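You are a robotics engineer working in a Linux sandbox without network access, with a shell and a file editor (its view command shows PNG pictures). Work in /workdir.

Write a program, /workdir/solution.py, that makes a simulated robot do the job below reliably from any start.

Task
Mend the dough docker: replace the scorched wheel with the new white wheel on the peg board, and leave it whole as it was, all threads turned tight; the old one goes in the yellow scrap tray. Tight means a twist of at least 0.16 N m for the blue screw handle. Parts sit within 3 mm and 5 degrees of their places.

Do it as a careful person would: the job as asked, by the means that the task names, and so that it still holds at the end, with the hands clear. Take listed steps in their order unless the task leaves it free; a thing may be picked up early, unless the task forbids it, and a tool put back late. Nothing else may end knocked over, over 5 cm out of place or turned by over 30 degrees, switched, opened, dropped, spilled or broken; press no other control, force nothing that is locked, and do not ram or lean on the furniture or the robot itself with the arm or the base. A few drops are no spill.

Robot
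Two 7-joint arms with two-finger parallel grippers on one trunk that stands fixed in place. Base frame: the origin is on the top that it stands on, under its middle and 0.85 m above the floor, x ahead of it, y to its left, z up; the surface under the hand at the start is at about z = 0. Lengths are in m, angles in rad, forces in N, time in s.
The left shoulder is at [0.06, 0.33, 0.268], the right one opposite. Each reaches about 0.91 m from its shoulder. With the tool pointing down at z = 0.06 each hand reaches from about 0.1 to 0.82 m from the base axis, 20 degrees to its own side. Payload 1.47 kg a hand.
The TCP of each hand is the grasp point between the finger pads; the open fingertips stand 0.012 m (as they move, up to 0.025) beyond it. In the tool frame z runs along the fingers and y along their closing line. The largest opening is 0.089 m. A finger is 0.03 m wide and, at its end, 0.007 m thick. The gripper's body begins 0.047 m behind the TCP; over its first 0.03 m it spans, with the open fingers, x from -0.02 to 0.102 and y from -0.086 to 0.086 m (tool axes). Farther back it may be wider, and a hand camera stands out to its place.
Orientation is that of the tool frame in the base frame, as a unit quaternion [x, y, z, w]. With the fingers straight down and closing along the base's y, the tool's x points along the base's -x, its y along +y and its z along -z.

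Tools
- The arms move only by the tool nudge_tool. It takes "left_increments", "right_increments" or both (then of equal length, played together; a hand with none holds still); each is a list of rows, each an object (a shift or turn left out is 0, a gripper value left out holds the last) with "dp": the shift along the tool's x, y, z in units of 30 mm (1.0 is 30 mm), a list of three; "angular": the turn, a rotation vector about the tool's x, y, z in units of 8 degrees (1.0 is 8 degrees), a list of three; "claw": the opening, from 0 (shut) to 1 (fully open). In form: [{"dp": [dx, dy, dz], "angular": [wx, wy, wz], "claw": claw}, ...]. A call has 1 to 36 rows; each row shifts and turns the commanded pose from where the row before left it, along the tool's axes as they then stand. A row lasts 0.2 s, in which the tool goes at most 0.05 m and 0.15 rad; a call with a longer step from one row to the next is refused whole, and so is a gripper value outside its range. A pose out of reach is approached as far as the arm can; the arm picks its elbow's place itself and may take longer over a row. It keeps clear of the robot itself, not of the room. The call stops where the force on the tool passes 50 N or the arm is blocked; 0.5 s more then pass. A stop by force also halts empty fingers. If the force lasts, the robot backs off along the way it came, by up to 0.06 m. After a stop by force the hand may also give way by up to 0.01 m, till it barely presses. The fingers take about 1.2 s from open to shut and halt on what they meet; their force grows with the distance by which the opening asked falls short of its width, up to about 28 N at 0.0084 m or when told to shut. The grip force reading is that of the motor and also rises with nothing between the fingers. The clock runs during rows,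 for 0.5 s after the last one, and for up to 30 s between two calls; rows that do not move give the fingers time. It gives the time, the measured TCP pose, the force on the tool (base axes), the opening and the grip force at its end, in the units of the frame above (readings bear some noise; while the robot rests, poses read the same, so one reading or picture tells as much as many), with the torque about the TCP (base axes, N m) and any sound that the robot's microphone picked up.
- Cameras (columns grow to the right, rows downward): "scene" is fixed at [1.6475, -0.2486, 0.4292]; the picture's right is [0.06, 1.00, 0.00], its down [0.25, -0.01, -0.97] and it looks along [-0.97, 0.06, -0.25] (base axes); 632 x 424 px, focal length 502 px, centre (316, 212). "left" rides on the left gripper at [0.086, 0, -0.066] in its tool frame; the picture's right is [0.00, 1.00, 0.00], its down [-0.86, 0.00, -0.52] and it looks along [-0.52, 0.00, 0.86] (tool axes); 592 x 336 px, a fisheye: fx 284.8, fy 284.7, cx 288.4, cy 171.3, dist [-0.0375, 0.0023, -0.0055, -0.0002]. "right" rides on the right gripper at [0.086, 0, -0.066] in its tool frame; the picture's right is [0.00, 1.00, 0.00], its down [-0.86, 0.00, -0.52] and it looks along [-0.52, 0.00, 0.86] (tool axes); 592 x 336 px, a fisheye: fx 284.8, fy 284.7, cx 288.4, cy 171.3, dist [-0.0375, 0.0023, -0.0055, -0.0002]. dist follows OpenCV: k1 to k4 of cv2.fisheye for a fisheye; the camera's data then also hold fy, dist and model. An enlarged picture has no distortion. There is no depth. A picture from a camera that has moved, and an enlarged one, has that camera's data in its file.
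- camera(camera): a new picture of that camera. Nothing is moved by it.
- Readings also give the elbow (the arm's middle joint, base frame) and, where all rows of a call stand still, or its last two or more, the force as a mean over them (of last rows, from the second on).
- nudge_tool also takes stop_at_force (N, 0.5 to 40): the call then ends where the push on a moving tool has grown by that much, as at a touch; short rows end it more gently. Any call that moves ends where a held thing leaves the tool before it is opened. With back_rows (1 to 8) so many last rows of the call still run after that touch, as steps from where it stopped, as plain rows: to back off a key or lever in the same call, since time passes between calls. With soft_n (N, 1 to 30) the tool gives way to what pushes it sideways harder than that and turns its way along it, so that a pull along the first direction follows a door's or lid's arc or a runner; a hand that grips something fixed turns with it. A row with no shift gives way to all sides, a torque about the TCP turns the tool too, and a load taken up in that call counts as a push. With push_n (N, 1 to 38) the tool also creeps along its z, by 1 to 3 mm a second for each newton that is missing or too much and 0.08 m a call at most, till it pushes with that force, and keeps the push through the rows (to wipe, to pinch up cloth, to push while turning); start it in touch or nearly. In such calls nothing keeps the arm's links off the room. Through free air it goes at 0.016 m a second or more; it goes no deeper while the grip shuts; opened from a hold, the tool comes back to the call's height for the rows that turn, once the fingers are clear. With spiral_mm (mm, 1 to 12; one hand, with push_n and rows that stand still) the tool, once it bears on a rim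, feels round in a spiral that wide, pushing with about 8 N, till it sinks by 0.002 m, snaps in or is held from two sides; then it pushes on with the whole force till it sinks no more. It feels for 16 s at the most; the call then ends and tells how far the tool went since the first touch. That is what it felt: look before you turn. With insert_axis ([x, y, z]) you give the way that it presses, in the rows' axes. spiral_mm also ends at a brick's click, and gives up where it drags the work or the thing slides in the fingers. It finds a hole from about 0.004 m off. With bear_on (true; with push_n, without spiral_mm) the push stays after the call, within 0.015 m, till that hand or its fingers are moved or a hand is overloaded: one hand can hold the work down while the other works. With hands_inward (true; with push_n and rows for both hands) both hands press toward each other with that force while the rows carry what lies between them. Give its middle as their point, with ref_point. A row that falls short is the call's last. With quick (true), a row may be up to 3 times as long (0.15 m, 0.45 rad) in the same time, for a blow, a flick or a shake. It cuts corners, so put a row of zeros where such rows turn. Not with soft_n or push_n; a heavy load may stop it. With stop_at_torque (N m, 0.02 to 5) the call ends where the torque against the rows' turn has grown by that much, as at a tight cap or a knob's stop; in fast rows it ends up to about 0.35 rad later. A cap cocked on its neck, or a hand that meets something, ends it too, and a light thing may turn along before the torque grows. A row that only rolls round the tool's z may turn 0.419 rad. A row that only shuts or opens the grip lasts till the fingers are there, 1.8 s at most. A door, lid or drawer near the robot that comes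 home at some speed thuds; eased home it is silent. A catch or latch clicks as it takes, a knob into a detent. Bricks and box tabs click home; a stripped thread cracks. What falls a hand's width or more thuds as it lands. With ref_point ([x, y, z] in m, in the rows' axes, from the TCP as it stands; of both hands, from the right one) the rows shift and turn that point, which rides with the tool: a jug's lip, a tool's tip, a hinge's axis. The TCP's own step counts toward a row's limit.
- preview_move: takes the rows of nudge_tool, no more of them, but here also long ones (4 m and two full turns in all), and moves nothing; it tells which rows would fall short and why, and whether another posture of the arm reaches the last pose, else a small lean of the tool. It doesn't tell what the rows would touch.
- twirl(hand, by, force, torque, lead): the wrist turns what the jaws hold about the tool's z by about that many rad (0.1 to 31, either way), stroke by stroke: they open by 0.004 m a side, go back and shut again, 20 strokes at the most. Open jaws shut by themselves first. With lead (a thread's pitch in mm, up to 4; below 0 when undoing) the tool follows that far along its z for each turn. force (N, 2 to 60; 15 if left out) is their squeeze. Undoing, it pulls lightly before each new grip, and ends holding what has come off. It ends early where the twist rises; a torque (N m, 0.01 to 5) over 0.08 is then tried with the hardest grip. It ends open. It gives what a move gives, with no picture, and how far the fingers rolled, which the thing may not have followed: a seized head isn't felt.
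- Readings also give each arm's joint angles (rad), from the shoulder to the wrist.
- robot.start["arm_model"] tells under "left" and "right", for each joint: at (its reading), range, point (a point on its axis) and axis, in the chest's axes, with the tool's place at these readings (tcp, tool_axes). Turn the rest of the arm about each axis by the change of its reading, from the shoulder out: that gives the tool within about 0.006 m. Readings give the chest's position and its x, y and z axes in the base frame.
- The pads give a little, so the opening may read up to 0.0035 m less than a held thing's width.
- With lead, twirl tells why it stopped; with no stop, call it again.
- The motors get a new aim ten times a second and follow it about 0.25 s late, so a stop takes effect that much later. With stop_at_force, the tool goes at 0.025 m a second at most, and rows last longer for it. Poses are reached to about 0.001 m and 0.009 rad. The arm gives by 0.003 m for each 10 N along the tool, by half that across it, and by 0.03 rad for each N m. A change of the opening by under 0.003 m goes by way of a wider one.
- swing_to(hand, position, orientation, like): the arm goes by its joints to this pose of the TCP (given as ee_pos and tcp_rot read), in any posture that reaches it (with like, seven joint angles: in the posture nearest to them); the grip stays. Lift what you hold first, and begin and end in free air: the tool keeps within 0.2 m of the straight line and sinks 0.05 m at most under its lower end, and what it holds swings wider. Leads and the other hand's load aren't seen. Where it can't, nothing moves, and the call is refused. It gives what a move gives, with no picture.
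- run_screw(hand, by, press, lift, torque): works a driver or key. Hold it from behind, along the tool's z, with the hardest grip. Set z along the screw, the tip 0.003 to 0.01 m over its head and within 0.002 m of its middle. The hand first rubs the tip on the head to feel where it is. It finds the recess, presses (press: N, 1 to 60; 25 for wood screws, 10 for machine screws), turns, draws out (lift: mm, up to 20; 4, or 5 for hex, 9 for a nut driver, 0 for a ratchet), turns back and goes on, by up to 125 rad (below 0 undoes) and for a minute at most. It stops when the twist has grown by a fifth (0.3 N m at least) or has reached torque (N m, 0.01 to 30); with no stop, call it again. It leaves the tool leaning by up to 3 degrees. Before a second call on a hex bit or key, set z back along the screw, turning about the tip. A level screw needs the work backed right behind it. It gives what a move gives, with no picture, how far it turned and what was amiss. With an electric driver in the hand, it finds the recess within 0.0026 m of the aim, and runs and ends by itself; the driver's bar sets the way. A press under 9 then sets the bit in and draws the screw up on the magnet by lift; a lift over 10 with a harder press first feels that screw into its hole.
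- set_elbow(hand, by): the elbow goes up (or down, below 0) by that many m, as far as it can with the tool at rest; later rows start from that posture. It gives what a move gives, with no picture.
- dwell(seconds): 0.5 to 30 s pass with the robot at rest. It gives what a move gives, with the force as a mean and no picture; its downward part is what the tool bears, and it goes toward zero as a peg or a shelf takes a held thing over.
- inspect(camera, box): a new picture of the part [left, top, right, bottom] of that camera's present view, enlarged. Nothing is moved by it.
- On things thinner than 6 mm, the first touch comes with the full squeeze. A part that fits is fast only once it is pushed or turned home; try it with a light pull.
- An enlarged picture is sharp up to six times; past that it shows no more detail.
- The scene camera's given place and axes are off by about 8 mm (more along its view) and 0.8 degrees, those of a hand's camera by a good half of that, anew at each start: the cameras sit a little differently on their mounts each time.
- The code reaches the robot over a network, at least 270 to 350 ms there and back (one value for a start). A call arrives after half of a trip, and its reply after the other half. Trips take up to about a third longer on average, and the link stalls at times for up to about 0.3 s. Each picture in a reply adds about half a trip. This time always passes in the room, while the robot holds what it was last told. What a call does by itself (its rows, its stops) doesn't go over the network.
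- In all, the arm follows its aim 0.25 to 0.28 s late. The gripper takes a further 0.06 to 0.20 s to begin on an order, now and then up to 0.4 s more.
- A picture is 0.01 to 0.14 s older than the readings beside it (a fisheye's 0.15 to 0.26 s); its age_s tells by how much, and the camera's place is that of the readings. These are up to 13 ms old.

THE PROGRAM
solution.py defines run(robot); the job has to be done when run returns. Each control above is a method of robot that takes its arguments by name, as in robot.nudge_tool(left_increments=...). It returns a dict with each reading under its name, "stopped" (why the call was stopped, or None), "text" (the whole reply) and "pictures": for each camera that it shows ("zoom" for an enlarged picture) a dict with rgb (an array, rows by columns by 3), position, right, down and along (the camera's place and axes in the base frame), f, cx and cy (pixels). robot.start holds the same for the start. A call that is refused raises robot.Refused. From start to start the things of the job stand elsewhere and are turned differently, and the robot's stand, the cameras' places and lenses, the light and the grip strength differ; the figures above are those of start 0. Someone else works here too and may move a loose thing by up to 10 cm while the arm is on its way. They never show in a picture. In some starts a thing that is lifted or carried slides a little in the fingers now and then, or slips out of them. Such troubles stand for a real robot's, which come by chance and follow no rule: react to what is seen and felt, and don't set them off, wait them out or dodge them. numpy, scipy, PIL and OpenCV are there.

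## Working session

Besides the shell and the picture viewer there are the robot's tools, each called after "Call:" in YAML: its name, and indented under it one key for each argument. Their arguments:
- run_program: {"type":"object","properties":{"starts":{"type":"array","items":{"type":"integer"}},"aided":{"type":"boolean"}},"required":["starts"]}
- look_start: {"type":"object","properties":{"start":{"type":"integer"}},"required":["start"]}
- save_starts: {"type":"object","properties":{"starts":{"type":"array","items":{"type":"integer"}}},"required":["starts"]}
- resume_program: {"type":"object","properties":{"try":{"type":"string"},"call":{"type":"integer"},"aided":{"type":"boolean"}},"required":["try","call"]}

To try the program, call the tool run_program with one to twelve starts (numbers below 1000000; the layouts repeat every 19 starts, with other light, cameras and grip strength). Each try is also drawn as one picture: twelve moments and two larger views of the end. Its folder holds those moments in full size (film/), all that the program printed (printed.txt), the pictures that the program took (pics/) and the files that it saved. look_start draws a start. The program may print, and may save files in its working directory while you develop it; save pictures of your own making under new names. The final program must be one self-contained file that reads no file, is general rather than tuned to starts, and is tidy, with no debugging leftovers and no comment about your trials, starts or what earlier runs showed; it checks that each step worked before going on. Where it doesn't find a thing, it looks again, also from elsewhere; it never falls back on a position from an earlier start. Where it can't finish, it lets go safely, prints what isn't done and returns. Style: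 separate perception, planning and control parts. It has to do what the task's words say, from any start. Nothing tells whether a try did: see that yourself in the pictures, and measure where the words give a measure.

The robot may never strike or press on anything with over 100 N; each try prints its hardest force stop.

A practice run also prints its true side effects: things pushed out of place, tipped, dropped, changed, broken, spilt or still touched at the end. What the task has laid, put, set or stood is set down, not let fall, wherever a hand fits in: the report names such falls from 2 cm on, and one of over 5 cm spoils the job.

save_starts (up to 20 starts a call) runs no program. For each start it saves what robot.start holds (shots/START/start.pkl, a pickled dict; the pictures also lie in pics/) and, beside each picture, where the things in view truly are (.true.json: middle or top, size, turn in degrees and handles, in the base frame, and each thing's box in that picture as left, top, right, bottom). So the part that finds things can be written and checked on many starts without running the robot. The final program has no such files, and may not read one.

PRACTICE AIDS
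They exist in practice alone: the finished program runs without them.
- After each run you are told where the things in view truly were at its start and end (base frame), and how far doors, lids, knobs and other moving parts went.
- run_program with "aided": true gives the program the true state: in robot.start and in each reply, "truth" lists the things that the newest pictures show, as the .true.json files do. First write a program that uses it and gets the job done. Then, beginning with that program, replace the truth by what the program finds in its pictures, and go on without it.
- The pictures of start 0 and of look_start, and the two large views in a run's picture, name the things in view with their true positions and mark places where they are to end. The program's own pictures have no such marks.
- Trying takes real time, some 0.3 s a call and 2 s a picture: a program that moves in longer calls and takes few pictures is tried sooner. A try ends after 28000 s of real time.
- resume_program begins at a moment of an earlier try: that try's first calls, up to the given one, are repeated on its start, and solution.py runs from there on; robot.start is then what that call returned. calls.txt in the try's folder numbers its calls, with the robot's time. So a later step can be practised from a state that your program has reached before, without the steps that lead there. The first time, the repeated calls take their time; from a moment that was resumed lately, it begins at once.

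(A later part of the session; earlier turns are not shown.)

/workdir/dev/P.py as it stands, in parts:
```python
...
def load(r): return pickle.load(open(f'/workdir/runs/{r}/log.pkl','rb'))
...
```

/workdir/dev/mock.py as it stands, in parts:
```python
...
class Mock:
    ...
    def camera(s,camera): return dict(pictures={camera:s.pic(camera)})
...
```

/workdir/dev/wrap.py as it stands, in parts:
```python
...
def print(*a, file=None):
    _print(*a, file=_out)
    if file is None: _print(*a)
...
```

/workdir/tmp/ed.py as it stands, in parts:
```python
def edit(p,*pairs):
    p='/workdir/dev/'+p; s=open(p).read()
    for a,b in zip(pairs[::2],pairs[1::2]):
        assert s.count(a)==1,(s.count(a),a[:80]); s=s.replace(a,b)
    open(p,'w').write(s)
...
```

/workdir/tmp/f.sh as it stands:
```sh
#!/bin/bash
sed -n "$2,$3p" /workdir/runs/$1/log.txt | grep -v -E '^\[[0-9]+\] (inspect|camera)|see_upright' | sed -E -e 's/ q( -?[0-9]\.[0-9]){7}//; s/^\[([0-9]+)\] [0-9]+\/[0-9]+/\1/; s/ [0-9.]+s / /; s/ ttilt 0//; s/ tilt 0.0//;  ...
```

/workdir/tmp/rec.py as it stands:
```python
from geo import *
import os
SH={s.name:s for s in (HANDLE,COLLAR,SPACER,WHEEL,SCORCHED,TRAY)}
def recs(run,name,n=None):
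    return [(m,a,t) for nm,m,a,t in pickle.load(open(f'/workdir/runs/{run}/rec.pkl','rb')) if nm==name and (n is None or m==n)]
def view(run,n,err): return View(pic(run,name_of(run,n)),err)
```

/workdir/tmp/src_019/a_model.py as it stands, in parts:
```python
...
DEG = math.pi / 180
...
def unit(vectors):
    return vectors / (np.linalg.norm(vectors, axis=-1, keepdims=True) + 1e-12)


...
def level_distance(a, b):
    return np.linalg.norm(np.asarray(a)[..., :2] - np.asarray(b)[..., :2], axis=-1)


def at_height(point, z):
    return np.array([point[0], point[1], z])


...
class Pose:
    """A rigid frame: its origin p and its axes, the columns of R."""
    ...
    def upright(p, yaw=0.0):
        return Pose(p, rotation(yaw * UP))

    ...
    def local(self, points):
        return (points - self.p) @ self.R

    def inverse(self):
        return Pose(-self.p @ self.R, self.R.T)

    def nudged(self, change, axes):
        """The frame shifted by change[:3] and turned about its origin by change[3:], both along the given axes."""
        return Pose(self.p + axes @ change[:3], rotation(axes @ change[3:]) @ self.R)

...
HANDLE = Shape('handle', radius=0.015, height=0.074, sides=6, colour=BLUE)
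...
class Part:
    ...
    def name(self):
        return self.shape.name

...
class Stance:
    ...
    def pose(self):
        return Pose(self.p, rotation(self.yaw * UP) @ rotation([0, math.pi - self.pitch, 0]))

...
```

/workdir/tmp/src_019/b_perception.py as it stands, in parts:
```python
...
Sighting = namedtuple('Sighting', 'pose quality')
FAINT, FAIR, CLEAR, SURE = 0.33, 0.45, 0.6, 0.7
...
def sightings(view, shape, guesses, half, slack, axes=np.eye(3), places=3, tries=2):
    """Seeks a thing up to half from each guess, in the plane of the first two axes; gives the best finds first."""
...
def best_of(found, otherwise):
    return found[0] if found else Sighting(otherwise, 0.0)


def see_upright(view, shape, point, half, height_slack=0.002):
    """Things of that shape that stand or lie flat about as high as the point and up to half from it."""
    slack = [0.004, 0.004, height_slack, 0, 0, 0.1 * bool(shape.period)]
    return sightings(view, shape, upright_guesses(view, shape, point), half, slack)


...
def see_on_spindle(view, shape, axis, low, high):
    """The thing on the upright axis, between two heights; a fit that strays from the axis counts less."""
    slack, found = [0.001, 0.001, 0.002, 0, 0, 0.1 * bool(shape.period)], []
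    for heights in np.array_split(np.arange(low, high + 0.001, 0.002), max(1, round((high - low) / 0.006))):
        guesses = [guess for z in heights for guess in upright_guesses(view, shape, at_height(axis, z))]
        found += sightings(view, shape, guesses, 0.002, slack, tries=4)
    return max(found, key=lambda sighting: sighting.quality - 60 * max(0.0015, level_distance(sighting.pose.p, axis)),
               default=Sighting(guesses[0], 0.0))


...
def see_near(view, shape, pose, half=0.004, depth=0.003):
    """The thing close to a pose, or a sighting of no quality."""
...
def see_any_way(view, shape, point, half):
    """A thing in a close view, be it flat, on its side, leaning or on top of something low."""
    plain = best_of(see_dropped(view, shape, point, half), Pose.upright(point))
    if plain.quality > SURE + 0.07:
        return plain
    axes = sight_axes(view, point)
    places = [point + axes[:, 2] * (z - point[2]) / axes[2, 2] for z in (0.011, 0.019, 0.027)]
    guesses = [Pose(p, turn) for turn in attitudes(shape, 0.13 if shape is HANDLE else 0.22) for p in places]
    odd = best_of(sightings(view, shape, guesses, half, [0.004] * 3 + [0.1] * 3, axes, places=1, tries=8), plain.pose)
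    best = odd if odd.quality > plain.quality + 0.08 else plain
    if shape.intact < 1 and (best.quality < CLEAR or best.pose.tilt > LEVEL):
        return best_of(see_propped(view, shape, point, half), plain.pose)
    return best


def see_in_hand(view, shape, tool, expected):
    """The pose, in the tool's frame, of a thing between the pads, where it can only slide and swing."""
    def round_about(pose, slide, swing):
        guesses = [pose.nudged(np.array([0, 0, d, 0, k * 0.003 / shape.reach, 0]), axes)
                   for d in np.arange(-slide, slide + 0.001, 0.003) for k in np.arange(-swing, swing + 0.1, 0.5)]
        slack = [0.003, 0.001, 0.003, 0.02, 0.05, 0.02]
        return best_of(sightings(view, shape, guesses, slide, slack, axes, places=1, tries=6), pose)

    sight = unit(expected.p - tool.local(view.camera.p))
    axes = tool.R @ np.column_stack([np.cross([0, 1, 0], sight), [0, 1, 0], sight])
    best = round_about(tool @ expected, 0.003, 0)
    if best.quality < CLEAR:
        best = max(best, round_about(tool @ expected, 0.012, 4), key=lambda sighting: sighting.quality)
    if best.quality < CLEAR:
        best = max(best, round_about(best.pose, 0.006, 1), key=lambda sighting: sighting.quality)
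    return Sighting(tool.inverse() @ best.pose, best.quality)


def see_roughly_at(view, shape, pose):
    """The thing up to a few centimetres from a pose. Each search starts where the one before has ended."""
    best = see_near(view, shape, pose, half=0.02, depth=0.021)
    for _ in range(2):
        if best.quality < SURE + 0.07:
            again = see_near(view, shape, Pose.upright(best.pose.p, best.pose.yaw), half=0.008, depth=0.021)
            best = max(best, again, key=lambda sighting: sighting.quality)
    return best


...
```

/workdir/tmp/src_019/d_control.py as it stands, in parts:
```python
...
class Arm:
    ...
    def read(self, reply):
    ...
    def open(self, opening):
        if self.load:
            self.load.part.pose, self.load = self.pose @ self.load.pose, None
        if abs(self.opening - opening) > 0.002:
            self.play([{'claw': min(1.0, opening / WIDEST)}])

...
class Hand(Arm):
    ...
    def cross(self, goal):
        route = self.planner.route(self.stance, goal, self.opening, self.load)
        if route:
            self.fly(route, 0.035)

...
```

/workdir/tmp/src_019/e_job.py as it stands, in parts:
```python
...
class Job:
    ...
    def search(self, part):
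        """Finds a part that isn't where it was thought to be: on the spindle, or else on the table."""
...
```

```bash
cd /workdir; for s in 84 85 86 87 88 89 90 91 92 93 94 95; do echo "-- $s: twists $(grep 'tighten n' runs/019_start$s/log.txt | grep -o 'tz [-0-9.]*' | awk '{printf "%s ", $2}')"; grep -n -E 'see_in_hand.* handle' runs/019_start$s/log.txt | cut -c1-150; grep -n 'Trying again' runs/019_start$s/log.txt; grep calibrated runs/019_start$s/log.txt | cut -c1-140; done
```

```text
-- 84: twists 0.10 0.17 0.21 0.26 0.25 0.29 
86:    see_in_hand 0.2s handle q 0.83 p 0.0001 0.0004 0.0264 tilt 1.2 yaw 150  slid 0.7 0.4 0.1
364:    see_in_hand 0.3s handle q 0.81 p 0.0002 0.0003 0.0259 tilt 1.0 yaw -44  slid 0.4 0.3 0.6
    calibrated 13.8s handle q 0.83 p 0.6072 0.0569 0.2665 tilt 0.0 yaw 16  cam 1.7 -1.1 2.9 0.27 0.57 0.23
    calibrated 1.1s handle q 0.86 p 0.6072 0.0569 0.2665 tilt 0.0 yaw 16  cam -1.9 0.6 7.2 -0.06 0.05 -0.53
-- 85: twists 0.02 0.20 0.18 0.23 0.25 0.28 0.31 
89:    see_in_hand 0.2s handle q 0.82 p -0.0012 0.0006 0.0260 tilt 0.0 yaw 105  slid -0.6 0.6 0.1
379:    see_in_hand 0.3s handle q 0.83 p 0.0001 0.0006 0.0253 tilt 0.0 yaw -44  slid -0.2 0.6 0.2
391:    see_in_hand 0.3s handle q 0.79 p 0.0000 0.0005 0.0253 tilt 0.0 yaw -74  slid -0.1 -0.0 0.0
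422:    see_in_hand 0.3s handle q 0.85 p -0.0023 0.0007 0.0252 tilt 0.0 yaw -45  slid -1.9 0.7 0.4
385:Trying again: the handle has met something on its way down.
    calibrated 10.4s handle q 0.77 p 0.4672 -0.0133 0.2665 tilt 0.1 yaw 16  cam 3.4 -2.0 -4.8 0.03 -0.07 -0.06
    calibrated 1.9s handle q 0.86 p 0.4672 -0.0133 0.2665 tilt 0.0 yaw 16  cam -3.7 4.8 6.8 -0.13 -0.17 -0.37
-- 86: twists -0.01 0.22 0.24 0.29 0.30 
90:    see_in_hand 0.2s handle q 0.75 p 0.0007 -0.0000 0.0246 tilt 1.2 yaw 135  slid 1.3 -0.0 0.4
406:    see_in_hand 0.2s handle q 0.79 p 0.0001 0.0001 0.0249 tilt 0.0 yaw -45  slid 1.0 0.1 -0.4
312:Trying again: the white wheel is not where it was.
    calibrated 12.0s handle q 0.85 p 0.6074 0.0563 0.2665 tilt 0.0 yaw 16  cam -3.3 6.1 10.3 0.17 0.10 0.05
    calibrated 0.9s handle q 0.88 p 0.6074 0.0563 0.2665 tilt 0.0 yaw 16  cam -1.1 4.6 -2.3 -0.10 0.09 -0.49
-- 87: twists 0.05 0.18 0.26 0.25 0.25 0.30 
90:    see_in_hand 0.2s handle q 0.81 p 0.0025 0.0003 0.0250 tilt 2.3 yaw 105  slid 2.9 0.3 -0.5
93:    see_in_hand 0.2s handle q 0.82 p 0.0026 0.0003 0.0250 tilt 1.3 yaw 61  slid 0.1 0.0 -0.0
401:    see_in_hand 0.3s handle q 0.84 p 0.0000 0.0003 0.0264 tilt 3.1 yaw -43  slid 0.3 0.3 0.9
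    calibrated 13.7s handle q 0.82 p 0.4309 -0.0492 0.2665 tilt 0.1 yaw 17  cam 5.7 -1.8 4.7 0.04 0.37 0.12
    calibrated 2.0s handle q 0.87 p 0.4309 -0.0492 0.2665 tilt 0.0 yaw 17  cam 1.0 -0.5 1.6 0.33 0.20 -0.17
-- 88: twists 0.09 0.18 0.25 0.27 0.28 
91:    see_in_hand 0.3s handle q 0.80 p -0.0000 -0.0007 0.0264 tilt 0.9 yaw 120  slid 0.6 -0.7 0.6
438:    see_in_hand 0.2s handle q 0.79 p -0.0008 -0.0007 0.0260 tilt 1.3 yaw -45  slid -1.0 -0.7 0.7
353:Trying again: the collar slipped out of the left hand.
369:Trying again: the collar is not where it was.
    calibrated 10.8s handle q 0.82 p 0.6074 0.0559 0.2665 tilt 0.1 yaw 15  cam -0.6 4.1 1.0 0.07 0.30 0.21
    calibrated 1.3s handle q 0.85 p 0.6074 0.0559 0.2665 tilt 0.0 yaw 15  cam 4.6 -0.7 2.7 -0.00 0.11 0.13
-- 89: twists 0.01 0.12 0.18 0.21 0.25 0.22 0.27 0.30 
91:    see_in_hand 0.2s handle q 0.82 p -0.0002 0.0008 0.0281 tilt 0.4 yaw 121  slid 0.5 0.8 0.3
403:    see_in_hand 0.3s handle q 0.80 p -0.0001 0.0007 0.0260 tilt 0.0 yaw -45  slid 0.2 0.7 -0.0
279:Trying again: the spacer is not where it was.
299:Trying again: the fingers met something on their way to the spacer.
    calibrated 11.1s handle q 0.79 p 0.5369 -0.0132 0.2665 tilt 0.0 yaw 15  cam -0.1 3.7 6.9 0.66 0.23 0.16
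    calibrated 2.5s handle q 0.87 p 0.5369 -0.0132 0.2665 tilt 0.0 yaw 15  cam 0.2 5.0 9.0 0.26 -0.14 -0.06
-- 90: twists 0.18 0.19 0.30 
92:    see_in_hand 0.2s handle q 0.82 p -0.0001 -0.0004 0.0268 tilt 1.0 yaw 120  slid -0.8 -0.4 0.4
396:    see_in_hand 0.3s handle q 0.83 p -0.0015 -0.0005 0.0246 tilt 1.8 yaw -45  slid -1.1 -0.5 0.3
409:    see_in_hand 0.3s handle q 0.80 p -0.0015 -0.0004 0.0246 tilt 1.7 yaw -75  slid -0.0 0.0 0.0
439:    see_in_hand 0.3s handle q 0.86 p -0.0022 -0.0005 0.0259 tilt 0.9 yaw -45  slid -2.4 -0.5 0.4
403:Trying again: the handle has met something on its way down.
    calibrated 11.5s handle q 0.79 p 0.6092 0.0567 0.2665 tilt 0.0 yaw 15  cam 1.3 6.1 -3.6 0.14 0.09 0.08
    calibrated 1.1s handle q 0.82 p 0.6092 0.0567 0.2665 tilt 0.0 yaw 15  cam 0.5 -1.7 12.5 -0.02 -0.02 0.18
-- 91: twists 0.03 0.19 0.19 0.20 0.28 0.22 0.28 
88:    see_in_hand 0.2s handle q 0.82 p -0.0010 -0.0009 0.0268 tilt 0.7 yaw 105  slid 0.1 -0.9 0.5
451:    see_in_hand 0.3s handle q 0.77 p -0.0020 -0.0009 0.0258 tilt 1.5 yaw -165  slid -2.2 -0.9 0.8
289:Trying again: the spacer is not where it was.
323:Trying again: the spacer has met something on its way down.
    calibrated 10.8s handle q 0.85 p 0.3963 -0.0149 0.2665 tilt 0.1 yaw 15  cam -0.8 -0.2 4.7 0.37 -0.02 0.06
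    calibrated 2.1s handle q 0.88 p 0.3963 -0.0149 0.2665 tilt 0.0 yaw 15  cam -1.4 2.3 9.8 -0.21 0.11 0.20
-- 92: twists 0.11 0.19 0.23 0.22 0.30 
87:    see_in_hand 0.2s handle q 0.83 p -0.0006 0.0009 0.0271 tilt 1.0 yaw 105  slid -0.4 0.9 0.3
365:    see_in_hand 0.2s handle q 0.79 p 0.0002 0.0008 0.0253 tilt 1.0 yaw -165  slid 0.0 0.8 0.0
    calibrated 11.9s handle q 0.80 p 0.5016 -0.0485 0.2665 tilt 0.1 yaw 16  cam 0.9 -3.7 3.6 0.18 0.12 0.10
    calibrated 2.2s handle q 0.87 p 0.5016 -0.0485 0.2665 tilt 0.0 yaw 16  cam 1.8 -1.0 6.9 0.52 0.20 -0.42
-- 93: twists 0.07 0.22 0.23 0.22 0.25 0.28 0.32 
87:    see_in_hand 0.2s handle q 0.82 p 0.0005 0.0007 0.0261 tilt 1.0 yaw 149  slid -0.4 0.7 0.3
417:    see_in_hand 0.3s handle q 0.80 p 0.0006 0.0007 0.0248 tilt 0.8 yaw -46  slid 0.7 0.7 -0.5
358:Trying again: the collar slipped out of the left hand.
    calibrated 10.5s handle q 0.83 p 0.6085 0.0574 0.2665 tilt 0.0 yaw 15  cam -0.8 2.7 -1.6 0.39 -0.47 -0.24
    calibrated 1.6s handle q 0.91 p 0.6085 0.0574 0.2665 tilt 0.0 yaw 15  cam -2.4 -2.6 0.4 0.07 -0.05 -0.07
-- 94: twists 0.02 0.18 0.18 0.24 0.22 0.26 0.29 
87:    see_in_hand 0.2s handle q 0.82 p 0.0006 -0.0006 0.0296 tilt 3.4 yaw 105  slid 0.3 -0.6 3.7
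446:    see_in_hand 0.3s handle q 0.63 p 0.0003 -0.0006 0.0229 tilt 0.0 yaw -45  slid 0.5 -0.6 -1.4
455:    see_in_hand 0.2s handle q 0.65 p -0.0033 -0.0011 0.0272 tilt 2.8 yaw -75  slid -3.7 -0.5 4.4
484:    see_in_hand 0.3s handle q 0.79 p 0.0009 -0.0006 0.0251 tilt 0.0 yaw -45  slid 0.7 -0.6 -0.6
177:Trying again: the spacer slipped out of the left hand.
288:Trying again: the white wheel slipped out of the left hand.
449:Trying again: the handle has met something on its way down.
    calibrated 11.2s handle q 0.78 p 0.4669 -0.0147 0.2665 tilt 0.1 yaw 15  cam -3.3 1.4 0.8 0.29 0.48 0.21
    calibrated 1.9s handle q 0.89 p 0.4669 -0.0147 0.2665 tilt 0.0 yaw 15  cam 1.8 -1.6 -8.2 0.19 0.02 0.13
-- 95: twists 0.13 0.21 0.19 0.20 0.28 0.27 
84:    see_in_hand 0.2s handle q 0.82 p -0.0014 -0.0000 0.0264 tilt 0.0 yaw 121  slid -0.7 -0.0 -0.0
367:    see_in_hand 0.2s handle q 0.83 p -0.0018 -0.0001 0.0252 tilt 0.0 yaw -46  slid -1.2 -0.1 0.2
    calibrated 10.0s handle q 0.82 p 0.5379 -0.0141 0.2665 tilt 0.1 yaw 14  cam 1.0 2.2 4.5 -0.15 0.07 0.05
    calibrated 2.7s handle q 0.87 p 0.5379 -0.0141 0.2665 tilt 0.0 yaw 14  cam 1.1 1.3 0.5 -0.16 -0.50 0.13
```

```bash
cd /workdir; echo 85; tmp/f.sh 019_start85 366 432 150; echo 90;  tmp/f.sh 019_start90 386 404 150; tmp/f.sh 019_start90 428 446 150; echo 94; tmp/f.sh 019_start94 434 492 150
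```

```text
85
248 l take.feel n15 p .3009 -.0808 .0625 y45 w .0433 f 0.3 0.2 -0.2 tz -0.01  
249 l fly.follow n3 p .3001 -.0784 .0617 y45 w .0433 f 0.2 -0.1 -0.0 tz -0.01  
250 l fly.follow n3 p .3006 -.0789 .0615 y45 w .0433 f -0.1 0.1 0.1 tz 0.01  
251 l fly.follow n3 p .3000 -.0782 .0616 y45 w .0433 f -0.2 0.1 0.1 tz -0.04  
252 l fly.follow n3 p .3012 -.0783 .0618 y45 w .0433 f 0.1 -0.1 0.2 tz -0.01  
 see_again handle q 0.91 p .3007 -.0782 .0367 yaw 105 
254 l take.grip n1 p .3012 -.0782 .0618 y45 w .0259 f -0.0 0.1 -0.3 tz -0.02  
255 l take.feel n16 p .3003 -.0778 .1373 y45 w .0259 f 0.4 0.1 -1.0 tz -0.02  
== put_on_spindle left
256 l fly.follow n35 p .4691 -.0145 .3449 y-105 w .0259 f 0.2 -0.2 -0.8 tz 0.00  
 see_in_hand handle q 0.83 p .0001 .0006 .0253 yaw -44  slid -0.2 0.6 0.2
258 l fly.follow n4 p .4674 -.0138 .3141 y-105 w .0259 f 0.4 -0.1 -0.7 tz -0.01  
259 l fly.follow n3 p .4660 -.0137 .3130 y-105 w .0259 f -0.0 0.1 -0.6 tz 0.02  
260 l fly.follow n3 p .4668 -.0127 .3133 y-105 w .0259 f -0.1 -0.3 -0.8 tz -0.02  
261 l lower.feel n3 p .4657 -.0127 .3046 y-105 w .0259 f -0.7 -0.3 0.9 tz 0.04  
262 l lower.feel n11 p .4659 -.0128 .3046 y-105 w .0259 f 0.1 -0.7 0.3 tz -0.07 STOP F 
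Trying again: the handle has met something on its way down.
== recover handle
263 l rise.follow n5 p .4656 -.0123 .3578 y-105 w .0259 f -0.2 0.4 -0.1 tz 0.02  
== park left left
264 l fly.follow n14 p .2989 -.0812 .1383 y-134 w .0259 f 0.1 -0.2 -1.1 tz -0.01  
 see_in_hand handle q 0.79 p .0000 .0005 .0253 yaw -74  slid -0.1 -0.0 0.0
 is_bare_round True
267 l fly.follow n5 p .3004 -.0809 .0863 y-136 w .0259 f -0.2 0.0 -0.5 tz -0.03  
268 l fly.follow n3 p .2999 -.0794 .0879 y-135 w .0259 f 0.0 -0.1 -0.6 tz -0.02  
269 l fly.follow n3 p .2998 -.0788 .0870 y-135 w .0259 f 0.1 -0.4 -0.8 tz 0.01  
270 l fly.follow n3 p .2996 -.0801 .0868 y-135 w .0259 f -0.5 0.1 -0.5 tz -0.05  
271 l lower.feel n5 p .2999 -.0786 .0687 y-135 w .0259 f -0.5 0.7 -0.5 tz -0.05  
272 l lower.feel n12 p .2991 -.0789 .0619 y-135 w .0259 f 0.1 0.1 0.2 tz 0.00 STOP F 
273 l release.open n1 p .2993 -.0799 .0618 y-135 w .0433 f -0.2 -0.0 0.1 tz 0.01  
274 l rise.follow n6 p .2993 -.0804 .1373 y-135 w .0433 f 0.1 0.4 0.4 tz 0.03  
 see_again handle q 0.92 p .3005 -.0779 .0367 yaw -75 
== take handle
 see_again handle q 0.92 p .3005 -.0778 .0369 yaw -75 
277 l fly.follow n3 p .3005 -.0771 .1371 y-135 w .0433 f -0.1 -0.2 0.1 tz 0.01  
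278 l take.feel n16 p .3004 -.0765 .0620 y-135 w .0433 f 0.0 0.9 0.2 tz 0.00  
279 l fly.follow n3 p .3003 -.0783 .0609 y-135 w .0433 f 0.3 0.1 -0.2 tz -0.01  
280 l fly.follow n3 p .3004 -.0772 .0619 y-135 w .0433 f -0.1 -0.1 -0.1 tz -0.03  
281 l fly.follow n3 p .3006 -.0780 .0616 y-135 w .0433 f 0.0 0.2 -0.1 tz -0.03  
 see_again handle q 0.92 p .3001 -.0780 .0367 yaw -75 
283 l take.grip n1 p .3011 -.0783 .0615 y-135 w .0262 f 0.0 0.1 0.0 tz -0.01  
284 l take.feel n16 p .3012 -.0774 .1369 y-135 w .0262 f 0.0 0.2 -1.4 tz 0.02  
== put_on_spindle left
285 l fly.follow n15 p .4657 -.0116 .3461 y-105 w .0262 f -0.0 -0.1 -0.6 tz -0.01  
 see_in_hand handle q 0.85 p -.0023 .0007 .0252 yaw -45  slid -1.9 0.7 0.4
287 l fly.follow n4 p .4670 -.0106 .3131 y-104 p1 w .0262 f -0.1 0.0 -0.9 tz -0.02  
288 l lower.feel n2 p .4676 -.0116 .3055 y-105 p1 w .0262 f -0.4 0.0 -0.3 tz 0.02  
289 l lower.feel n12 p .4672 -.0111 .2985 y-105 p1 w .0262 f -0.2 -0.5 0.5 tz 0.02 STOP F 
== screw
290 l start_thread.stroke n35 p .4652 -.0143 .2976 y-21 w .0262 f 0.4 1.1 2.0 tz 0.02  
291 l regrip.open n1 p .4652 -.0141 .2967 y-21 p1 w .0433 f -0.1 0.6 0.2 tz 0.00  
292 l screw.regrip n14 p .4661 -.0140 .2977 y-81 p1 w .0433 f 0.8 0.4 0.1 tz 0.00  
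293 l fly.follow n3 p .4664 -.0134 .2969 y-81 w .0433 f -0.1 -0.2 0.3 tz -0.01  
294 l regrip.grip n1 p .4664 -.0134 .2971 y-81 w .0262 f -0.1 0.0 0.0 tz 0.00  
295 l screw.stroke n14 p .4668 -.0136 .2958 y-22 w .0262 f -0.7 -0.9 -0.2 tz -0.01  
90
268 l fly.follow n3 p .4523 -.0598 .0614 y45 w .0432 f 0.2 -0.1 0.1 tz 0.02  
269 l fly.follow n3 p .4521 -.0601 .0614 y45 w .0432 f 0.2 0.1 -0.0 tz 0.01  
 see_again handle q 0.92 p .4521 -.0597 .0370 yaw 104 
271 l take.grip n1 p .4521 -.0600 .0613 y45 w .0261 f -0.3 0.1 0.3 tz -0.02  
272 l take.feel n16 p .4525 -.0610 .1369 y45 w .0261 f -0.5 0.7 -0.7 tz 0.00  
== put_on_spindle left
273 l fly.follow n34 p .6080 .0563 .3456 y-104 p-1 w .0261 f 0.0 -0.1 -0.6 tz -0.02  
 see_in_hand handle q 0.83 p -.0015 -.0005 .0246 tilt 1.8 yaw -45  slid -1.1 -0.5 0.3
275 l fly.follow n4 p .6095 .0587 .3124 y-105 w .0261 f 0.4 0.0 -0.9 tz 0.01  
276 l fly.follow n3 p .6094 .0575 .3122 y-105 w .0261 f -0.0 -0.2 -0.6 tz -0.02  
277 l fly.follow n3 p .6106 .0587 .3120 y-104 w .0261 f 0.1 -0.0 -0.6 tz 0.02  
278 l fly.follow n3 p .6097 .0587 .3127 y-105 w .0261 f -0.1 0.2 -0.7 tz 0.03  
279 l lower.feel n3 p .6110 .0584 .3040 y-105 w .0261 f 0.0 0.9 0.3 tz 0.01  
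280 l lower.feel n11 p .6105 .0580 .3040 y-105 w .0261 f 0.5 0.1 1.2 tz -0.02 STOP F 
Trying again: the handle has met something on its way down.
== recover handle
296 l fly.follow n3 p .4520 -.0580 .0623 y-135 w .0429 f -0.0 0.0 0.1 tz -0.01  
297 l fly.follow n3 p .4525 -.0587 .0622 y-135 w .0429 f -0.0 -0.1 0.0 tz 0.00  
298 l fly.follow n3 p .4517 -.0584 .0626 y-135 w .0429 f -0.1 0.1 -0.3 tz 0.01  
 see_again handle q 0.91 p .4520 -.0583 .0371 yaw -75 
300 l take.grip n1 p .4519 -.0584 .0626 y-135 w .0262 f -0.1 0.1 0.1 tz 0.02  
301 l take.feel n15 p .4522 -.0586 .1373 y-135 w .0262 f -0.4 -0.5 -1.1 tz 0.01  
== put_on_spindle left
302 l fly.follow n14 p .6082 .0597 .3450 y-105 w .0262 f 0.2 0.3 -0.3 tz 0.01  
 see_in_hand handle q 0.86 p -.0022 -.0005 .0259 tilt 0.9 yaw -45  slid -2.4 -0.5 0.4
304 l fly.follow n4 p .6091 .0579 .3129 y-105 p1 w .0262 f 0.3 -0.0 -0.8 tz 0.01  
305 l fly.follow n3 p .6102 .0579 .3136 y-105 p1 w .0262 f 0.1 0.0 -0.3 tz -0.01  
306 l fly.follow n3 p .6112 .0581 .3142 y-105 p1 w .0262 f 0.1 -0.3 -0.7 tz 0.01  
307 l fly.follow n3 p .6114 .0591 .3143 y-105 p1 w .0262 f 0.0 0.1 -0.8 tz -0.03  
308 l lower.feel n3 p .6098 .0573 .3068 y-105 p1 w .0262 f -0.2 -0.7 0.0 tz 0.01  
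309 l lower.feel n12 p .6100 .0594 .2997 y-105 p1 w .0262 f -0.4 0.6 -0.6 tz 0.00 STOP F 
== screw
94
282 l fly.follow n3 p .2902 -.0508 .0617 y46 w .0433 f -0.5 -0.2 -0.1 tz -0.01  
283 l fly.follow n3 p .2914 -.0517 .0625 y46 w .0433 f -0.1 -0.2 0.3 tz -0.02  
284 l fly.follow n3 p .2903 -.0506 .0626 y46 w .0433 f -0.1 0.3 -0.0 tz 0.03  
285 l fly.follow n3 p .2911 -.0506 .0616 y45 w .0433 f -0.1 -0.2 -0.2 tz 0.02  
 see_again handle q 0.92 p .2912 -.0510 .0370 yaw 105 
287 l take.grip n1 p .2913 -.0513 .0613 y45 w .0261 f -0.1 -0.0 0.0 tz 0.03  
288 l take.feel n16 p .2920 -.0508 .1380 y45 w .0261 f 0.6 -0.4 -0.5 tz 0.01  
== put_on_spindle left
289 l fly.follow n34 p .4659 -.0144 .3421 y-105 w .0261 f -0.0 0.3 -0.3 tz 0.03  
 see_in_hand handle q 0.63 p .0003 -.0006 .0229 yaw -45  slid 0.5 -0.6 -1.4
291 l fly.follow n4 p .4673 -.0147 .3112 y-105 w .0261 f 0.0 -0.1 -0.5 tz 0.03  
292 l lower.feel n3 p .4689 -.0152 .3082 y-105 w .0261 f 0.3 0.5 -0.3 tz -0.01 STOP F 
Trying again: the handle has met something on its way down.
== recover handle
293 l rise.follow n5 p .4681 -.0167 .3613 y-105 w .0261 f -0.1 0.1 0.3 tz 0.01  
== park left left
294 l fly.follow n14 p .2925 -.0482 .1336 y-135 w .0261 f -0.1 -0.2 -1.0 tz -0.04  
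 see_in_hand handle q 0.65 p -.0033 -.0011 .0272 tilt 2.8 yaw -75  slid -3.7 -0.5 4.4
 is_bare_round True
297 l fly.follow n5 p .2944 -.0478 .0894 y-135 p3 w .0261 f -0.2 -0.1 -1.0 tz -0.03  
298 l lower.feel n5 p .2939 -.0474 .0702 y-135 p3 w .0261 f -0.5 -0.1 -0.7 tz 0.01  
299 l lower.feel n11 p .2926 -.0477 .0662 y-135 p3 w .0261 f -1.1 -0.6 -0.1 tz 0.01 STOP F 
300 l release.open n1 p .2925 -.0476 .0661 y-135 p3 w .0430 f 0.0 -0.2 0.0 tz 0.01  
301 l rise.follow n5 p .2918 -.0483 .1409 y-135 p3 w .0430 f -0.4 0.1 0.2 tz -0.01  
 see_again handle q 0.91 p .2889 -.0525 .0370 yaw -74 
== take handle
303 l fly.follow n3 p .2892 -.0514 .1368 y-134 w .0430 f -0.0 -0.5 0.0 tz -0.06  
 see_again handle q 0.91 p .2887 -.0527 .0370 yaw -74 
305 l take.feel n15 p .2880 -.0525 .0623 y-134 w .0430 f 0.1 0.3 -0.7 tz -0.01  
306 l fly.follow n3 p .2891 -.0521 .0625 y-134 w .0430 f 0.2 -0.0 -0.5 tz 0.01  
307 l fly.follow n3 p .2891 -.0530 .0624 y-134 w .0430 f 0.1 -0.1 -0.1 tz 0.05  
308 l fly.follow n3 p .2880 -.0525 .0614 y-134 w .0430 f 0.1 -0.0 -0.0 tz 0.00  
309 l fly.follow n3 p .2893 -.0533 .0625 y-134 w .0430 f 0.3 -0.1 0.2 tz -0.03  
 see_again handle q 0.92 p .2889 -.0525 .0368 yaw -75 
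311 l take.grip n1 p .2892 -.0532 .0625 y-134 w .0260 f 0.0 0.0 -0.1 tz 0.00  
312 l take.feel n15 p .2893 -.0519 .1372 y-134 w .0260 f -0.2 -0.1 -0.8 tz -0.02  
== put_on_spindle left
313 l fly.follow n15 p .4661 -.0170 .3452 y-105 w .0260 f 0.1 -0.1 -0.3 tz -0.01  
 see_in_hand handle q 0.79 p .0009 -.0006 .0251 yaw -45  slid 0.7 -0.6 -0.6
315 l fly.follow n4 p .4667 -.0151 .3136 y-105 p-1 w .0260 f 0.3 0.2 -1.2 tz 0.03  
316 l fly.follow n3 p .4680 -.0159 .3124 y-105 w .0260 f 0.0 -0.1 -0.6 tz 0.02  
317 l fly.follow n3 p .4667 -.0160 .3133 y-105 p-1 w .0260 f -0.1 -0.5 -0.6 tz -0.01  
318 l lower.feel n3 p .4670 -.0169 .3051 y-105 p-1 w .0260 f -0.2 -0.2 -1.4 tz 0.04  
319 l lower.feel n11 p .4672 -.0154 .2994 y-105 p-1 w .0260 f -0.8 0.1 0.4 tz 0.03 STOP F 
== screw
320 l start_thread.stroke n34 p .4677 -.0144 .2985 y-17 w .0260 f 0.1 0.5 3.1 tz 0.03  
321 l regrip.open n1 p .4680 -.0143 .2974 y-17 w .0431 f -0.3 -0.1 0.6 tz -0.01  
```

```bash
cd /workdir/tmp; cat > t46.py <<'EOF'
from rec import *
import glob,collections,re
np.set_printoptions(suppress=True,linewidth=150)
NM={'handle':'blue screw handle','collar':'steel collar','spacer':'red spacer'}
def new(view, shape, tool, expected):
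    def round_about(pose, slide, swing):
        guesses = [pose.nudged(np.array([0, 0, d, 0, k * 0.003 / shape.reach, 0]), axes)
                   for d in np.arange(-slide, slide + 0.001, 0.003) for k in np.arange(-swing, swing + 0.1, 0.5)]
        slack = [0.003, 0.001, 0.003, 0.02, 0.05, 0.02]
        return best_of(sightings(view, shape, guesses, slide, slack, axes, places=1, tries=6), pose)
    sight = unit(expected.p - tool.local(view.camera.p))
    axes = tool.R @ np.column_stack([np.cross([0, 1, 0], sight), [0, 1, 0], sight])
    a = round_about(tool @ expected, 0.003, 0)
    if a.quality>0.78: return [a]
    b = max(a, round_about(tool @ expected, 0.012, 4), key=lambda s: s.quality)
    c = max(b, round_about(b.pose, 0.006, 1), key=lambda s: s.quality)
    return [a,b,c]
N=collections.defaultdict(list)
for d in sorted(glob.glob('/workdir/runs/01[178]_start*'))+['/workdir/runs/019_start94']:
    run=d.split('/')[-1]
    try: R=pickle.load(open(d+'/rec.pkl','rb'))
    except Exception: continue
    for (nm,n,a,t) in [r for r in R if r[0]=='see_in_hand']:
        sh=SH[a[1]]; v=view(run,n,a[0]); tool=Pose(*a[2]); exp=Pose(*a[3]); s=f'{run[1:3]} {run[-2:]} {n} {sh.name[:8]}'
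        tr=[x for x in t if x['name']==NM.get(sh.name,sh.name)]; tr=min(tr,key=lambda x:np.linalg.norm(x['centre']-tool.p)) if tr else None
        rs=new(v,sh,tool,exp)
        e=[np.linalg.norm(r.pose.p-tr['centre'])*1e3 if tr else 0 for r in rs]
        if tr: N[sh.name].append((rs[0].quality,e[0],e[-1]))
        if len(rs)>1 and rs[0].quality>0.6 and np.linalg.norm(rs[0].pose.p-rs[-1].pose.p)>0.001:
            for r,x in zip(rs,e): s+=f' | q {r.quality:.2f} e {x:.1f} t{r.pose.tilt/DEG:.0f}'
            print(s,tr and tr['tilt'],np.round((tool.inverse()@rs[-1].pose).p*1e3,1),flush=True)
for k,v in N.items():
    v=np.array(v); print(k,len(v),'q',np.percentile(v[:,0],[10,50,90]).round(2),'e0',np.percentile(v[:,1],[50,90,100]).round(1),'e1',np.percentile(v[:,2],[50,90,100]).round(1))
EOF
OMP_NUM_THREADS=1 timeout 570 python3 t46.py
```

```text
11 33 461 handle | q 0.78 e 2.2 t2 | q 0.78 e 2.2 t2 | q 0.82 e 0.4 t2 180 [ 1.8 -1.2 23.6]
11 33 514 handle | q 0.78 e 1.7 t2 | q 0.78 e 1.7 t2 | q 0.81 e 0.7 t1 180 [ 1.7 -1.2 24.3]
11 35 129 handle | q 0.72 e 3.6 t4 | q 0.79 e 8.1 t3 | q 0.79 e 8.1 t3 176 [-14.5  -1.1  37.4]
17 66 58 handle | q 0.76 e 1.8 t1 | q 0.76 e 1.8 t1 | q 0.77 e 0.9 t1 0 [ 0.7 -0.4 25.3]
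17 66 257 white wh | q 0.69 e 0.3 t0 | q 0.71 e 2.3 t1 | q 0.71 e 2.3 t1 0 [-1.8 -0.4 18.1]
17 66 311 handle | q 0.77 e 1.3 t0 | q 0.77 e 1.3 t0 | q 0.77 e 1.2 t1 0 [ 1.9 -0.5 24. ]
17 69 337 handle | q 0.75 e 2.3 t3 | q 0.78 e 7.2 t4 | q 0.83 e 4.5 t3 4 [-17.4   0.6  33.8]
18 77 215 white wh | q 0.70 e 1.0 t0 | q 0.71 e 3.7 t2 | q 0.71 e 3.7 t2 0 [-1.7  0.7 19.3]
18 78 64 handle | q 0.77 e 0.9 t1 | q 0.79 e 1.2 t3 | q 0.79 e 1.2 t3 1 [ 1.8 -0.9 26. ]
18 81 87 handle | q 0.73 e 1.1 t90 | q 0.73 e 1.1 t90 | q 0.81 e 1.2 t87 90 [16.5  0.1 13.5]
19 94 290 handle | q 0.63 e 0.0 t0 | q 0.80 e 0.0 t4 | q 0.80 e 0.0 t4 None [ 0.4 -0.6 27.2]
19 94 295 handle | q 0.65 e 0.0 t3 | q 0.80 e 0.0 t4 | q 0.80 e 0.0 t4 None [ 0.1 -0.6 27.4]
handle 101 q [0.75 0.82 0.85] e0 [ 1.3  3.5 13.1] e1 [1.3 3.5 8.1]
collar 63 q [0.75 0.79 0.87] e0 [1.1 1.5 2.1] e1 [1.1 1.5 2.1]
white wheel 88 q [0.62 0.68 0.73] e0 [  1.2   1.7 114.1] e1 [  1.2   1.7 114.1]
spacer 62 q [0.78 0.81 0.84] e0 [1.  1.5 1.8] e1 [1.  1.5 1.8]
scorched wheel 30 q [0.7  0.79 0.86] e0 [  1.3   2.2 203.6] e1 [  1.3   1.9 203.6]
```

```bash
cd /workdir; tmp/f.sh 019_start88 348 400 140; echo; tmp/f.sh 019_start89 278 312 140
```

```text
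 see_again collar q 0.91 p .3991 .1888 .0063 yaw 0 
239 l take.grip n1 p .3995 .1887 .0275 y60 w .0328 f 0.1 0.1 0.5 tz -0.01  
240 l take.feel n15 p .3997 .1886 .1010 y60 w .0328 f 0.1 0.2 -1.0 tz -0.01  
== put_on_spindle left
241 l fly.follow n16 p .6027 .0581 .2957 y60 w .0000 f 1.9 0.5 1.9 tz 0.00 STOP row 14 the held thing left the too ['heard: thud']
Trying again: the collar slipped out of the left hand.
== recover collar
242 l recover.open n1 p .6029 .0578 .2954 y60 w .0470 f 0.2 0.1 -0.0 tz -0.06  
243 l rise.follow n5 p .6023 .0571 .3484 y60 w .0470 f -0.1 0.3 0.5 tz 0.00  
== search collar
244 l fly.follow n3 p .6178 .0755 .3314 y60 w .0470 f 0.3 0.2 -0.3 tz -0.01  
 see_on_spindle collar q 0.32 p .6065 .0539 .2196 yaw 0 
246 l fly.follow n15 p .5886 .0671 .3301 y150 w .0466 f 0.1 -0.0 -0.1 tz -0.03  
 see_on_spindle collar q 0.51 p .6111 .0536 .2267 yaw 0 
== take collar
248 l fly.follow n4 p .6119 .0545 .2998 y150 w .0473 f 0.3 -0.0 -0.2 tz -0.01  
 see_on_spindle collar q 0.20 p .6094 .0540 .2239 yaw 0 
 see_again collar q 0.20 p .6094 .0540 .2239 yaw 0 
Trying again: the collar is not where it was.
== recover collar
250 l rise.follow n5 p .6125 .0545 .3538 y150 w .0473 f -0.2 0.4 0.1 tz -0.02  
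== search collar
251 l fly.follow n4 p .5868 .0669 .3310 y150 w .0473 f -0.3 -0.2 -0.2 tz 0.00  
 see_on_spindle collar q 0.40 p .6105 .0534 .2264 yaw 0 
253 l fly.follow n17 p .6186 .0756 .3319 y60 w .0469 f 0.4 -0.2 -0.0 tz -0.02  
 see_on_spindle collar q 0.34 p .6066 .0538 .2202 yaw 0 
255 l fly.follow n7 p .6108 .1139 .4041 y90 p-20 w .0471 f 0.0 0.0 0.5 tz -0.02  
 see_dropped ['collar q 0.74 p .5029 .1191 .0060 yaw 0 ', 'collar q 0.68 p .6053 .0509 .0061 tilt 0.0 yaw 0 ', 'collar q 0.64 p .8180 .3020 
257 l fly.follow n11 p .5041 .1388 .1147 y90 w .0471 f 0.0 0.0 -0.4 tz -0.02  
 see_dropped ['collar q 0.88 p .5027 .1223 .0064 yaw 0 ', 'collar q 0.35 p .5001 .1152 .0160 tilt 90.0 yaw 139 ', 'collar q 0.34 p .5042 .11
 see_any_way collar q 0.88 p .5027 .1223 .0064 yaw 0 
 shows_hole True
== take collar
259 l fly.follow n9 p .5027 .1238 .1025 y45 w .0471 f -0.1 -0.1 0.2 tz 0.00  
 see_again collar q 0.90 p .5021 .1220 .0062 yaw 0 
261 l fly.follow n3 p .5023 .1216 .1024 y45 w .0471 f 0.1 -0.1 0.1 tz -0.01  
262 l take.feel n16 p .5021 .1215 .0263 y45 w .0471 f 0.6 0.6 -0.1 tz 0.03  
263 l fly.follow n3 p .5018 .1218 .0272 y45 w .0471 f -0.0 -0.2 -0.3 tz 0.02  
264 l fly.follow n3 p .5019 .1219 .0258 y45 w .0466 f 0.2 -0.2 0.1 tz 0.02  
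265 l fly.follow n3 p .5022 .1227 .0271 y45 w .0472 f 0.0 -0.0 -0.2 tz 0.01  
266 l fly.follow n3 p .5029 .1216 .0268 y45 w .0472 f 0.6 -0.0 0.1 tz 0.05  

 see_again spacer q 0.00 p .3285 .1405 .0062 yaw -0 
Trying again: the spacer is not where it was.
== recover spacer
187 l rise.follow n5 p .3285 .1401 .1027 y60 w .0384 f 0.0 -0.0 -0.0 tz 0.01  
== search spacer
188 l fly.follow n11 p .3589 .1909 .4044 y60 p-20 w .0384 f -0.4 0.1 0.4 tz 0.01  
 see_dropped ['spacer q 0.91 p .3237 .0802 .0060 yaw 0 ', 'spacer q 0.91 p .3237 .0802 .0060 tilt 0.0 yaw 0 ', 'spacer q 0.49 p .3232 .0783 
190 l fly.follow n11 p .3414 .0913 .1151 y30 w .0384 f 0.3 -0.1 -0.8 tz 0.02  
 see_dropped ['spacer q 0.90 p .3241 .0820 .0060 yaw 0 ', 'spacer q 0.51 p .3234 .0841 .0128 tilt 90.0 yaw 163 ', 'spacer q 0.44 p .3210 .08
 see_any_way spacer q 0.90 p .3241 .0820 .0060 yaw 0 
 shows_hole True
== take spacer
192 l fly.follow n15 p .3259 .0820 .1021 y120 w .0384 f -0.2 -0.0 0.1 tz -0.03  
 see_again spacer q 0.86 p .3247 .0818 .0060 yaw 0 
194 l take.feel n16 p .3249 .0801 .0321 y120 w .0384 f 0.6 0.3 1.0 tz 0.01 STOP F 
Trying again: the fingers met something on their way to the spacer.
== recover spacer
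195 l rise.follow n6 p .3245 .0812 .1066 y120 w .0384 f -0.0 -0.1 0.1 tz -0.02  
== take spacer
196 l fly.follow n7 p .3251 .0814 .1015 y90 w .0384 f -0.0 -0.3 0.1 tz -0.02  
 see_again spacer q 0.89 p .3243 .0820 .0061 yaw 0 
198 l take.feel n15 p .3252 .0807 .0318 y90 w .0388 f 0.6 0.0 2.4 tz 0.01 STOP F 
199 l fly.follow n3 p .3234 .0823 .0323 y90 w .0384 f 0.1 0.5 2.1 tz -0.03  
200 l fly.follow n3 p .3231 .0822 .0322 y90 w .0384 f -0.3 0.2 0.4 tz -0.03  
201 l fly.follow n3 p .3245 .0821 .0321 y90 w .0384 f 0.1 -0.0 0.7 tz -0.03  
```

```bash
cd /workdir/tmp; cat > t47.py <<'EOF'
import glob,re,numpy as np,collections
R=collections.defaultdict(list)
for d in sorted(glob.glob('/workdir/runs/01[46789]_start*')):
    try: L=open(d+'/log.txt').read().split('\n')
    except Exception: continue
    ax=None; ctx=''
    for i,l in enumerate(L):
        if l.startswith('== '): ctx=l.split()[1]
        m=re.match(r'\s+(calibrated|see_on_spindle) \S+ (.*?) q (\S+) p (\S+) (\S+) (\S+)',l)
        if not m: continue
        p=np.array([float(m.group(k)) for k in (4,5,6)]); q=float(m.group(3))
        if m.group(1)=='calibrated':
            if ax is None: ax=p
            continue
        dd=np.linalg.norm((p-ax)[:2])*1e3
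        if q>0.45:
            R[m.group(2)].append((q,dd))
            if q-0.06*max(0,dd-2)<0.5 or dd>3: print(d[-11:],i+1,ctx,m.group(2),q,round(dd,1),p[2],l[l.find('err'):] if 'err' in l else '')
for k,v in R.items():
    v=np.array(v); print(k,len(v),np.percentile(v[:,0],[1,10,50]).round(2),np.percentile(v[:,1],[50,90,99]).round(1))
EOF
python3 t47.py
```

```text
014_start45 255 put_on_spindle white wheel 0.49 0.8 0.1829 
014_start45 263 take white wheel 0.49 0.7 0.1826 
014_start47 210 take scorched wheel 0.73 3.2 0.1779 
014_start49 192 examine scorched wheel 0.46 3.4 0.1859 
014_start49 208 take scorched wheel 0.63 3.1 0.1859 
014_start50 272 put_on_spindle white wheel 0.49 0.2 0.1832 
016_start49 40 take handle 0.92 11.9 0.2665 
016_start49 108 take collar 0.74 11.7 0.2215 
016_start49 136 examine white wheel 0.72 11.6 0.2086 
016_start49 142 take white wheel 0.73 11.6 0.2087 
016_start49 171 take spacer 0.72 11.7 0.1953 
016_start49 200 examine scorched wheel 0.63 12.0 0.1828 
016_start49 216 take scorched wheel 0.7 11.9 0.1827 
016_start49 277 put_on_spindle white wheel 0.68 12.3 0.1833 
016_start49 308 put_on_spindle spacer 0.75 12.7 0.1959 
016_start49 339 put_on_spindle white wheel 0.69 12.8 0.2087 
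016_start49 369 put_on_spindle collar 0.8 12.5 0.2208 
016_start49 444 tighten handle 0.95 11.8 0.267 
019_start88 363 search collar 0.51 4.4 0.2267 
handle 110 [0.89 0.9  0.93] [ 0.2  0.4 11. ]
collar 113 [0.58 0.63 0.75] [ 0.4  1.1 10.8]
white wheel 226 [0.5  0.65 0.7 ] [ 0.4  0.9 11.6]
spacer 113 [0.68 0.71 0.75] [ 0.4  1.  10.6]
scorched wheel 118 [0.58 0.62 0.69] [ 0.4  1.  10.4]
```

```bash
cd /workdir/tmp; cat > e.py <<'EOF'
from ed import *
edit('src/b_perception.py',
'''    best = round_about(tool @ expected, 0.003, 0)
    if best.quality < CLEAR:
        best = max(best, round_about(tool @ expected, 0.012, 4), key=lambda sighting: sighting.quality)
    if best.quality < CLEAR:
        best = max(best, round_about(best.pose, 0.006, 1), key=lambda sighting: sighting.quality)
    return''',
'''    best = round_about(tool @ expected, 0.003, 0)
    if best.quality < SURE:
        best = best_of([best, round_about(tool @ expected, 0.012, 4)], margin=0.05)
    if best.quality < SURE:
        best = best_of([best, round_about(best.pose, 0.006, 1)], margin=0.05)
    return''') if False else None
edit('src/b_perception.py',
'''    best = round_about(tool @ expected, 0.003, 0)
    if best.quality < CLEAR:
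        best = max(best, round_about(tool @ expected, 0.012, 4), key=lambda sighting: sighting.quality)
    if best.quality < CLEAR:
        best = max(best, round_about(best.pose, 0.006, 1), key=lambda sighting: sighting.quality)
    return''',
'''    best = round_about(tool @ expected, 0.003, 0)
    if best.quality < SURE:
        slid = better(best, round_about(tool @ expected, 0.012, 4))
        best = better(best, better(slid, round_about(slid.pose, 0.006, 1)), margin=0.05)
    return''',
'''def see_upright(''', '''def better(first, second, margin=0.0):
    """The first sighting, unless the second one beats it by the margin."""
    return second if second.quality > first.quality + margin else first


def see_upright(''',
'''    best = odd if odd.quality > plain.quality + 0.08 else plain
''', '''    best = better(plain, odd, margin=0.08)
''',
'''            again = see_near(view, shape, Pose.upright(best.pose.p, best.pose.yaw), half=0.008, depth=0.021)
            best = max(best, again, key=lambda sighting: sighting.quality)
''', '''            best = better(best, see_near(view, shape, Pose.upright(best.pose.p, best.pose.yaw), 0.008, 0.021))
''',
'''        found += sightings(view, shape, guesses, 0.002, slack, tries=4)
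    return max(found, key=lambda sighting: sighting.quality - 60 * max(0.0015, level_distance(sighting.pose.p, axis)),
               default=Sighting(guesses[0], 0.0))
''', '''        for pose, quality in sightings(view, shape, guesses, 0.002, slack, tries=4):
            best = better(best, Sighting(pose, quality - 60 * max(0.0, level_distance(pose.p, axis) - 0.0015)))
    return best
''',
'''    slack, found = [0.001, 0.001, 0.002, 0, 0, 0.1 * bool(shape.period)], []
''', '''    slack = [0.001, 0.001, 0.002, 0, 0, 0.1 * bool(shape.period)]
    best = Sighting(Pose.upright(at_height(axis, low)), 0.0)
''')
EOF
python3 e.py; cd ..; dev/build.sh; cd tmp; cat > t48.py <<'EOF'
from rec import *
import glob,collections,re
NM={'handle':'blue screw handle','collar':'steel collar','spacer':'red spacer'}
N=collections.defaultdict(list)
for d in sorted(glob.glob('/workdir/runs/01[78]_start*'))+['/workdir/runs/019_start94']:
    run=d.split('/')[-1]
    try: R=pickle.load(open(d+'/rec.pkl','rb'))
    except Exception: continue
    for (nm,n,a,t) in [r for r in R if r[0]=='see_in_hand']:
        sh=SH[a[1]]; v=view(run,n,a[0]); tool=Pose(*a[2]); exp=Pose(*a[3])
        tr=[x for x in t if x['name']==NM.get(sh.name,sh.name)]; tr=min(tr,key=lambda x:np.linalg.norm(x['centre']-tool.p)) if tr else None
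        r=see_in_hand(v,sh,tool,exp)
        if tr:
            e=np.linalg.norm((tool@r.pose).p-tr['centre'])*1e3; N[sh.name].append((r.quality,e))
            if e>3: print(run,n,sh.name,round(r.quality,2),round(e,1),tr['tilt'])
        elif sh is HANDLE: print(run,n,r.quality,r.pose.p)
for k,v in N.items():
    v=np.array(v); print(k,len(v),'q',np.percentile(v[:,0],[10,50,90]).round(2),'e',np.percentile(v[:,1],[50,90,100]).round(1))
for run in ('019_start88','019_start84'):
    res=[l for l in open(f'/workdir/runs/{run}/log.txt') if l.startswith('    see_on_spindle ')]
    for (n,a,t),l in zip(recs(run,'see_on_spindle'),res):
        r=see_on_spindle(view(run,n,a[0]),SH[a[1]],*a[2:]); print(run,n,a[1],re.search(r' q (\S+)',l).group(1),round(r.quality,2),end=' | ')
EOF
OMP_NUM_THREADS=1 timeout 570 python3 t48.py
```

```text
1941 solution.py
017_start61 319 handle 0.84 3.1 4
017_start69 339 handle 0.83 4.4 6
018_start82 190 scorched wheel 0.35 4.7 169
019_start94 64 0.8194488798445382 [ 0.00059373 -0.0006306   0.02963051]
019_start94 290 0.7954257981710824 [ 0.00043827 -0.00062021  0.02716613]
019_start94 295 0.8041722780388696 [ 0.00014943 -0.0006419   0.02739492]
019_start94 314 0.7940685450925506 [ 0.00092988 -0.00064273  0.0250602 ]
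handle 47 q [0.75 0.82 0.85] e [1.2 2.6 4.4]
collar 41 q [0.75 0.79 0.87] e [1.  1.5 1.7]
white wheel 59 q [0.62 0.68 0.73] e [1.1 1.5 2. ]
spacer 41 q [0.78 0.81 0.84] e [1.  1.4 1.8]
scorched wheel 21 q [0.73 0.78 0.88] e [1.1 1.8 4.7]
019_start88 24 handle 0.91 0.91 | 019_start88 81 collar 0.71 0.71 | 019_start88 102 white wheel 0.69 0.69 | 019_start88 102 scorched wheel 0.00 0.0 | 019_start88 103 white wheel 0.70 0.7 | 019_start88 123 spacer 0.70 0.7 | 019_start88 141 white wheel 0.00 0.0 | 019_start88 141 scorched wheel 0.61 0.61 | 019_start88 147 scorched wheel 0.64 0.64 | 019_start88 185 white wheel 0.71 0.71 | 019_start88 206 spacer 0.73 0.73 | 019_start88 229 white wheel 0.67 0.67 | 019_start88 245 collar 0.32 0.28 | 019_start88 247 collar 0.51 0.34 | 019_start88 249 collar 0.20 0.12 | 019_start88 252 collar 0.40 0.25 | 019_start88 254 collar 0.34 0.29 | 019_start88 280 collar 0.81 0.81 | 019_start88 337 handle 0.95 0.95 | 019_start84 24 handle 0.92 0.92 | 019_start84 76 collar 0.63 0.63 | 019_start84 92 white wheel 0.67 0.67 | 019_start84 92 scorched wheel 0.00 0.0 | 019_start84 93 white wheel 0.67 0.67 | 019_start84 109 spacer 0.76 0.76 | 019_start84 128 white wheel 0.00 0.0 | 019_start84 128 scorched wheel 0.72 0.72 | 019_start84 134 scorched wheel 0.70 0.7 | 019_start84 175 white wheel 0.70 0.7 | 019_start84 196 spacer 0.77 0.77 | 019_start84 213 white wheel 0.69 0.69 | 019_start84 233 collar 0.81 0.81 | 019_start84 287 handle 0.94 0.94 | 
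```

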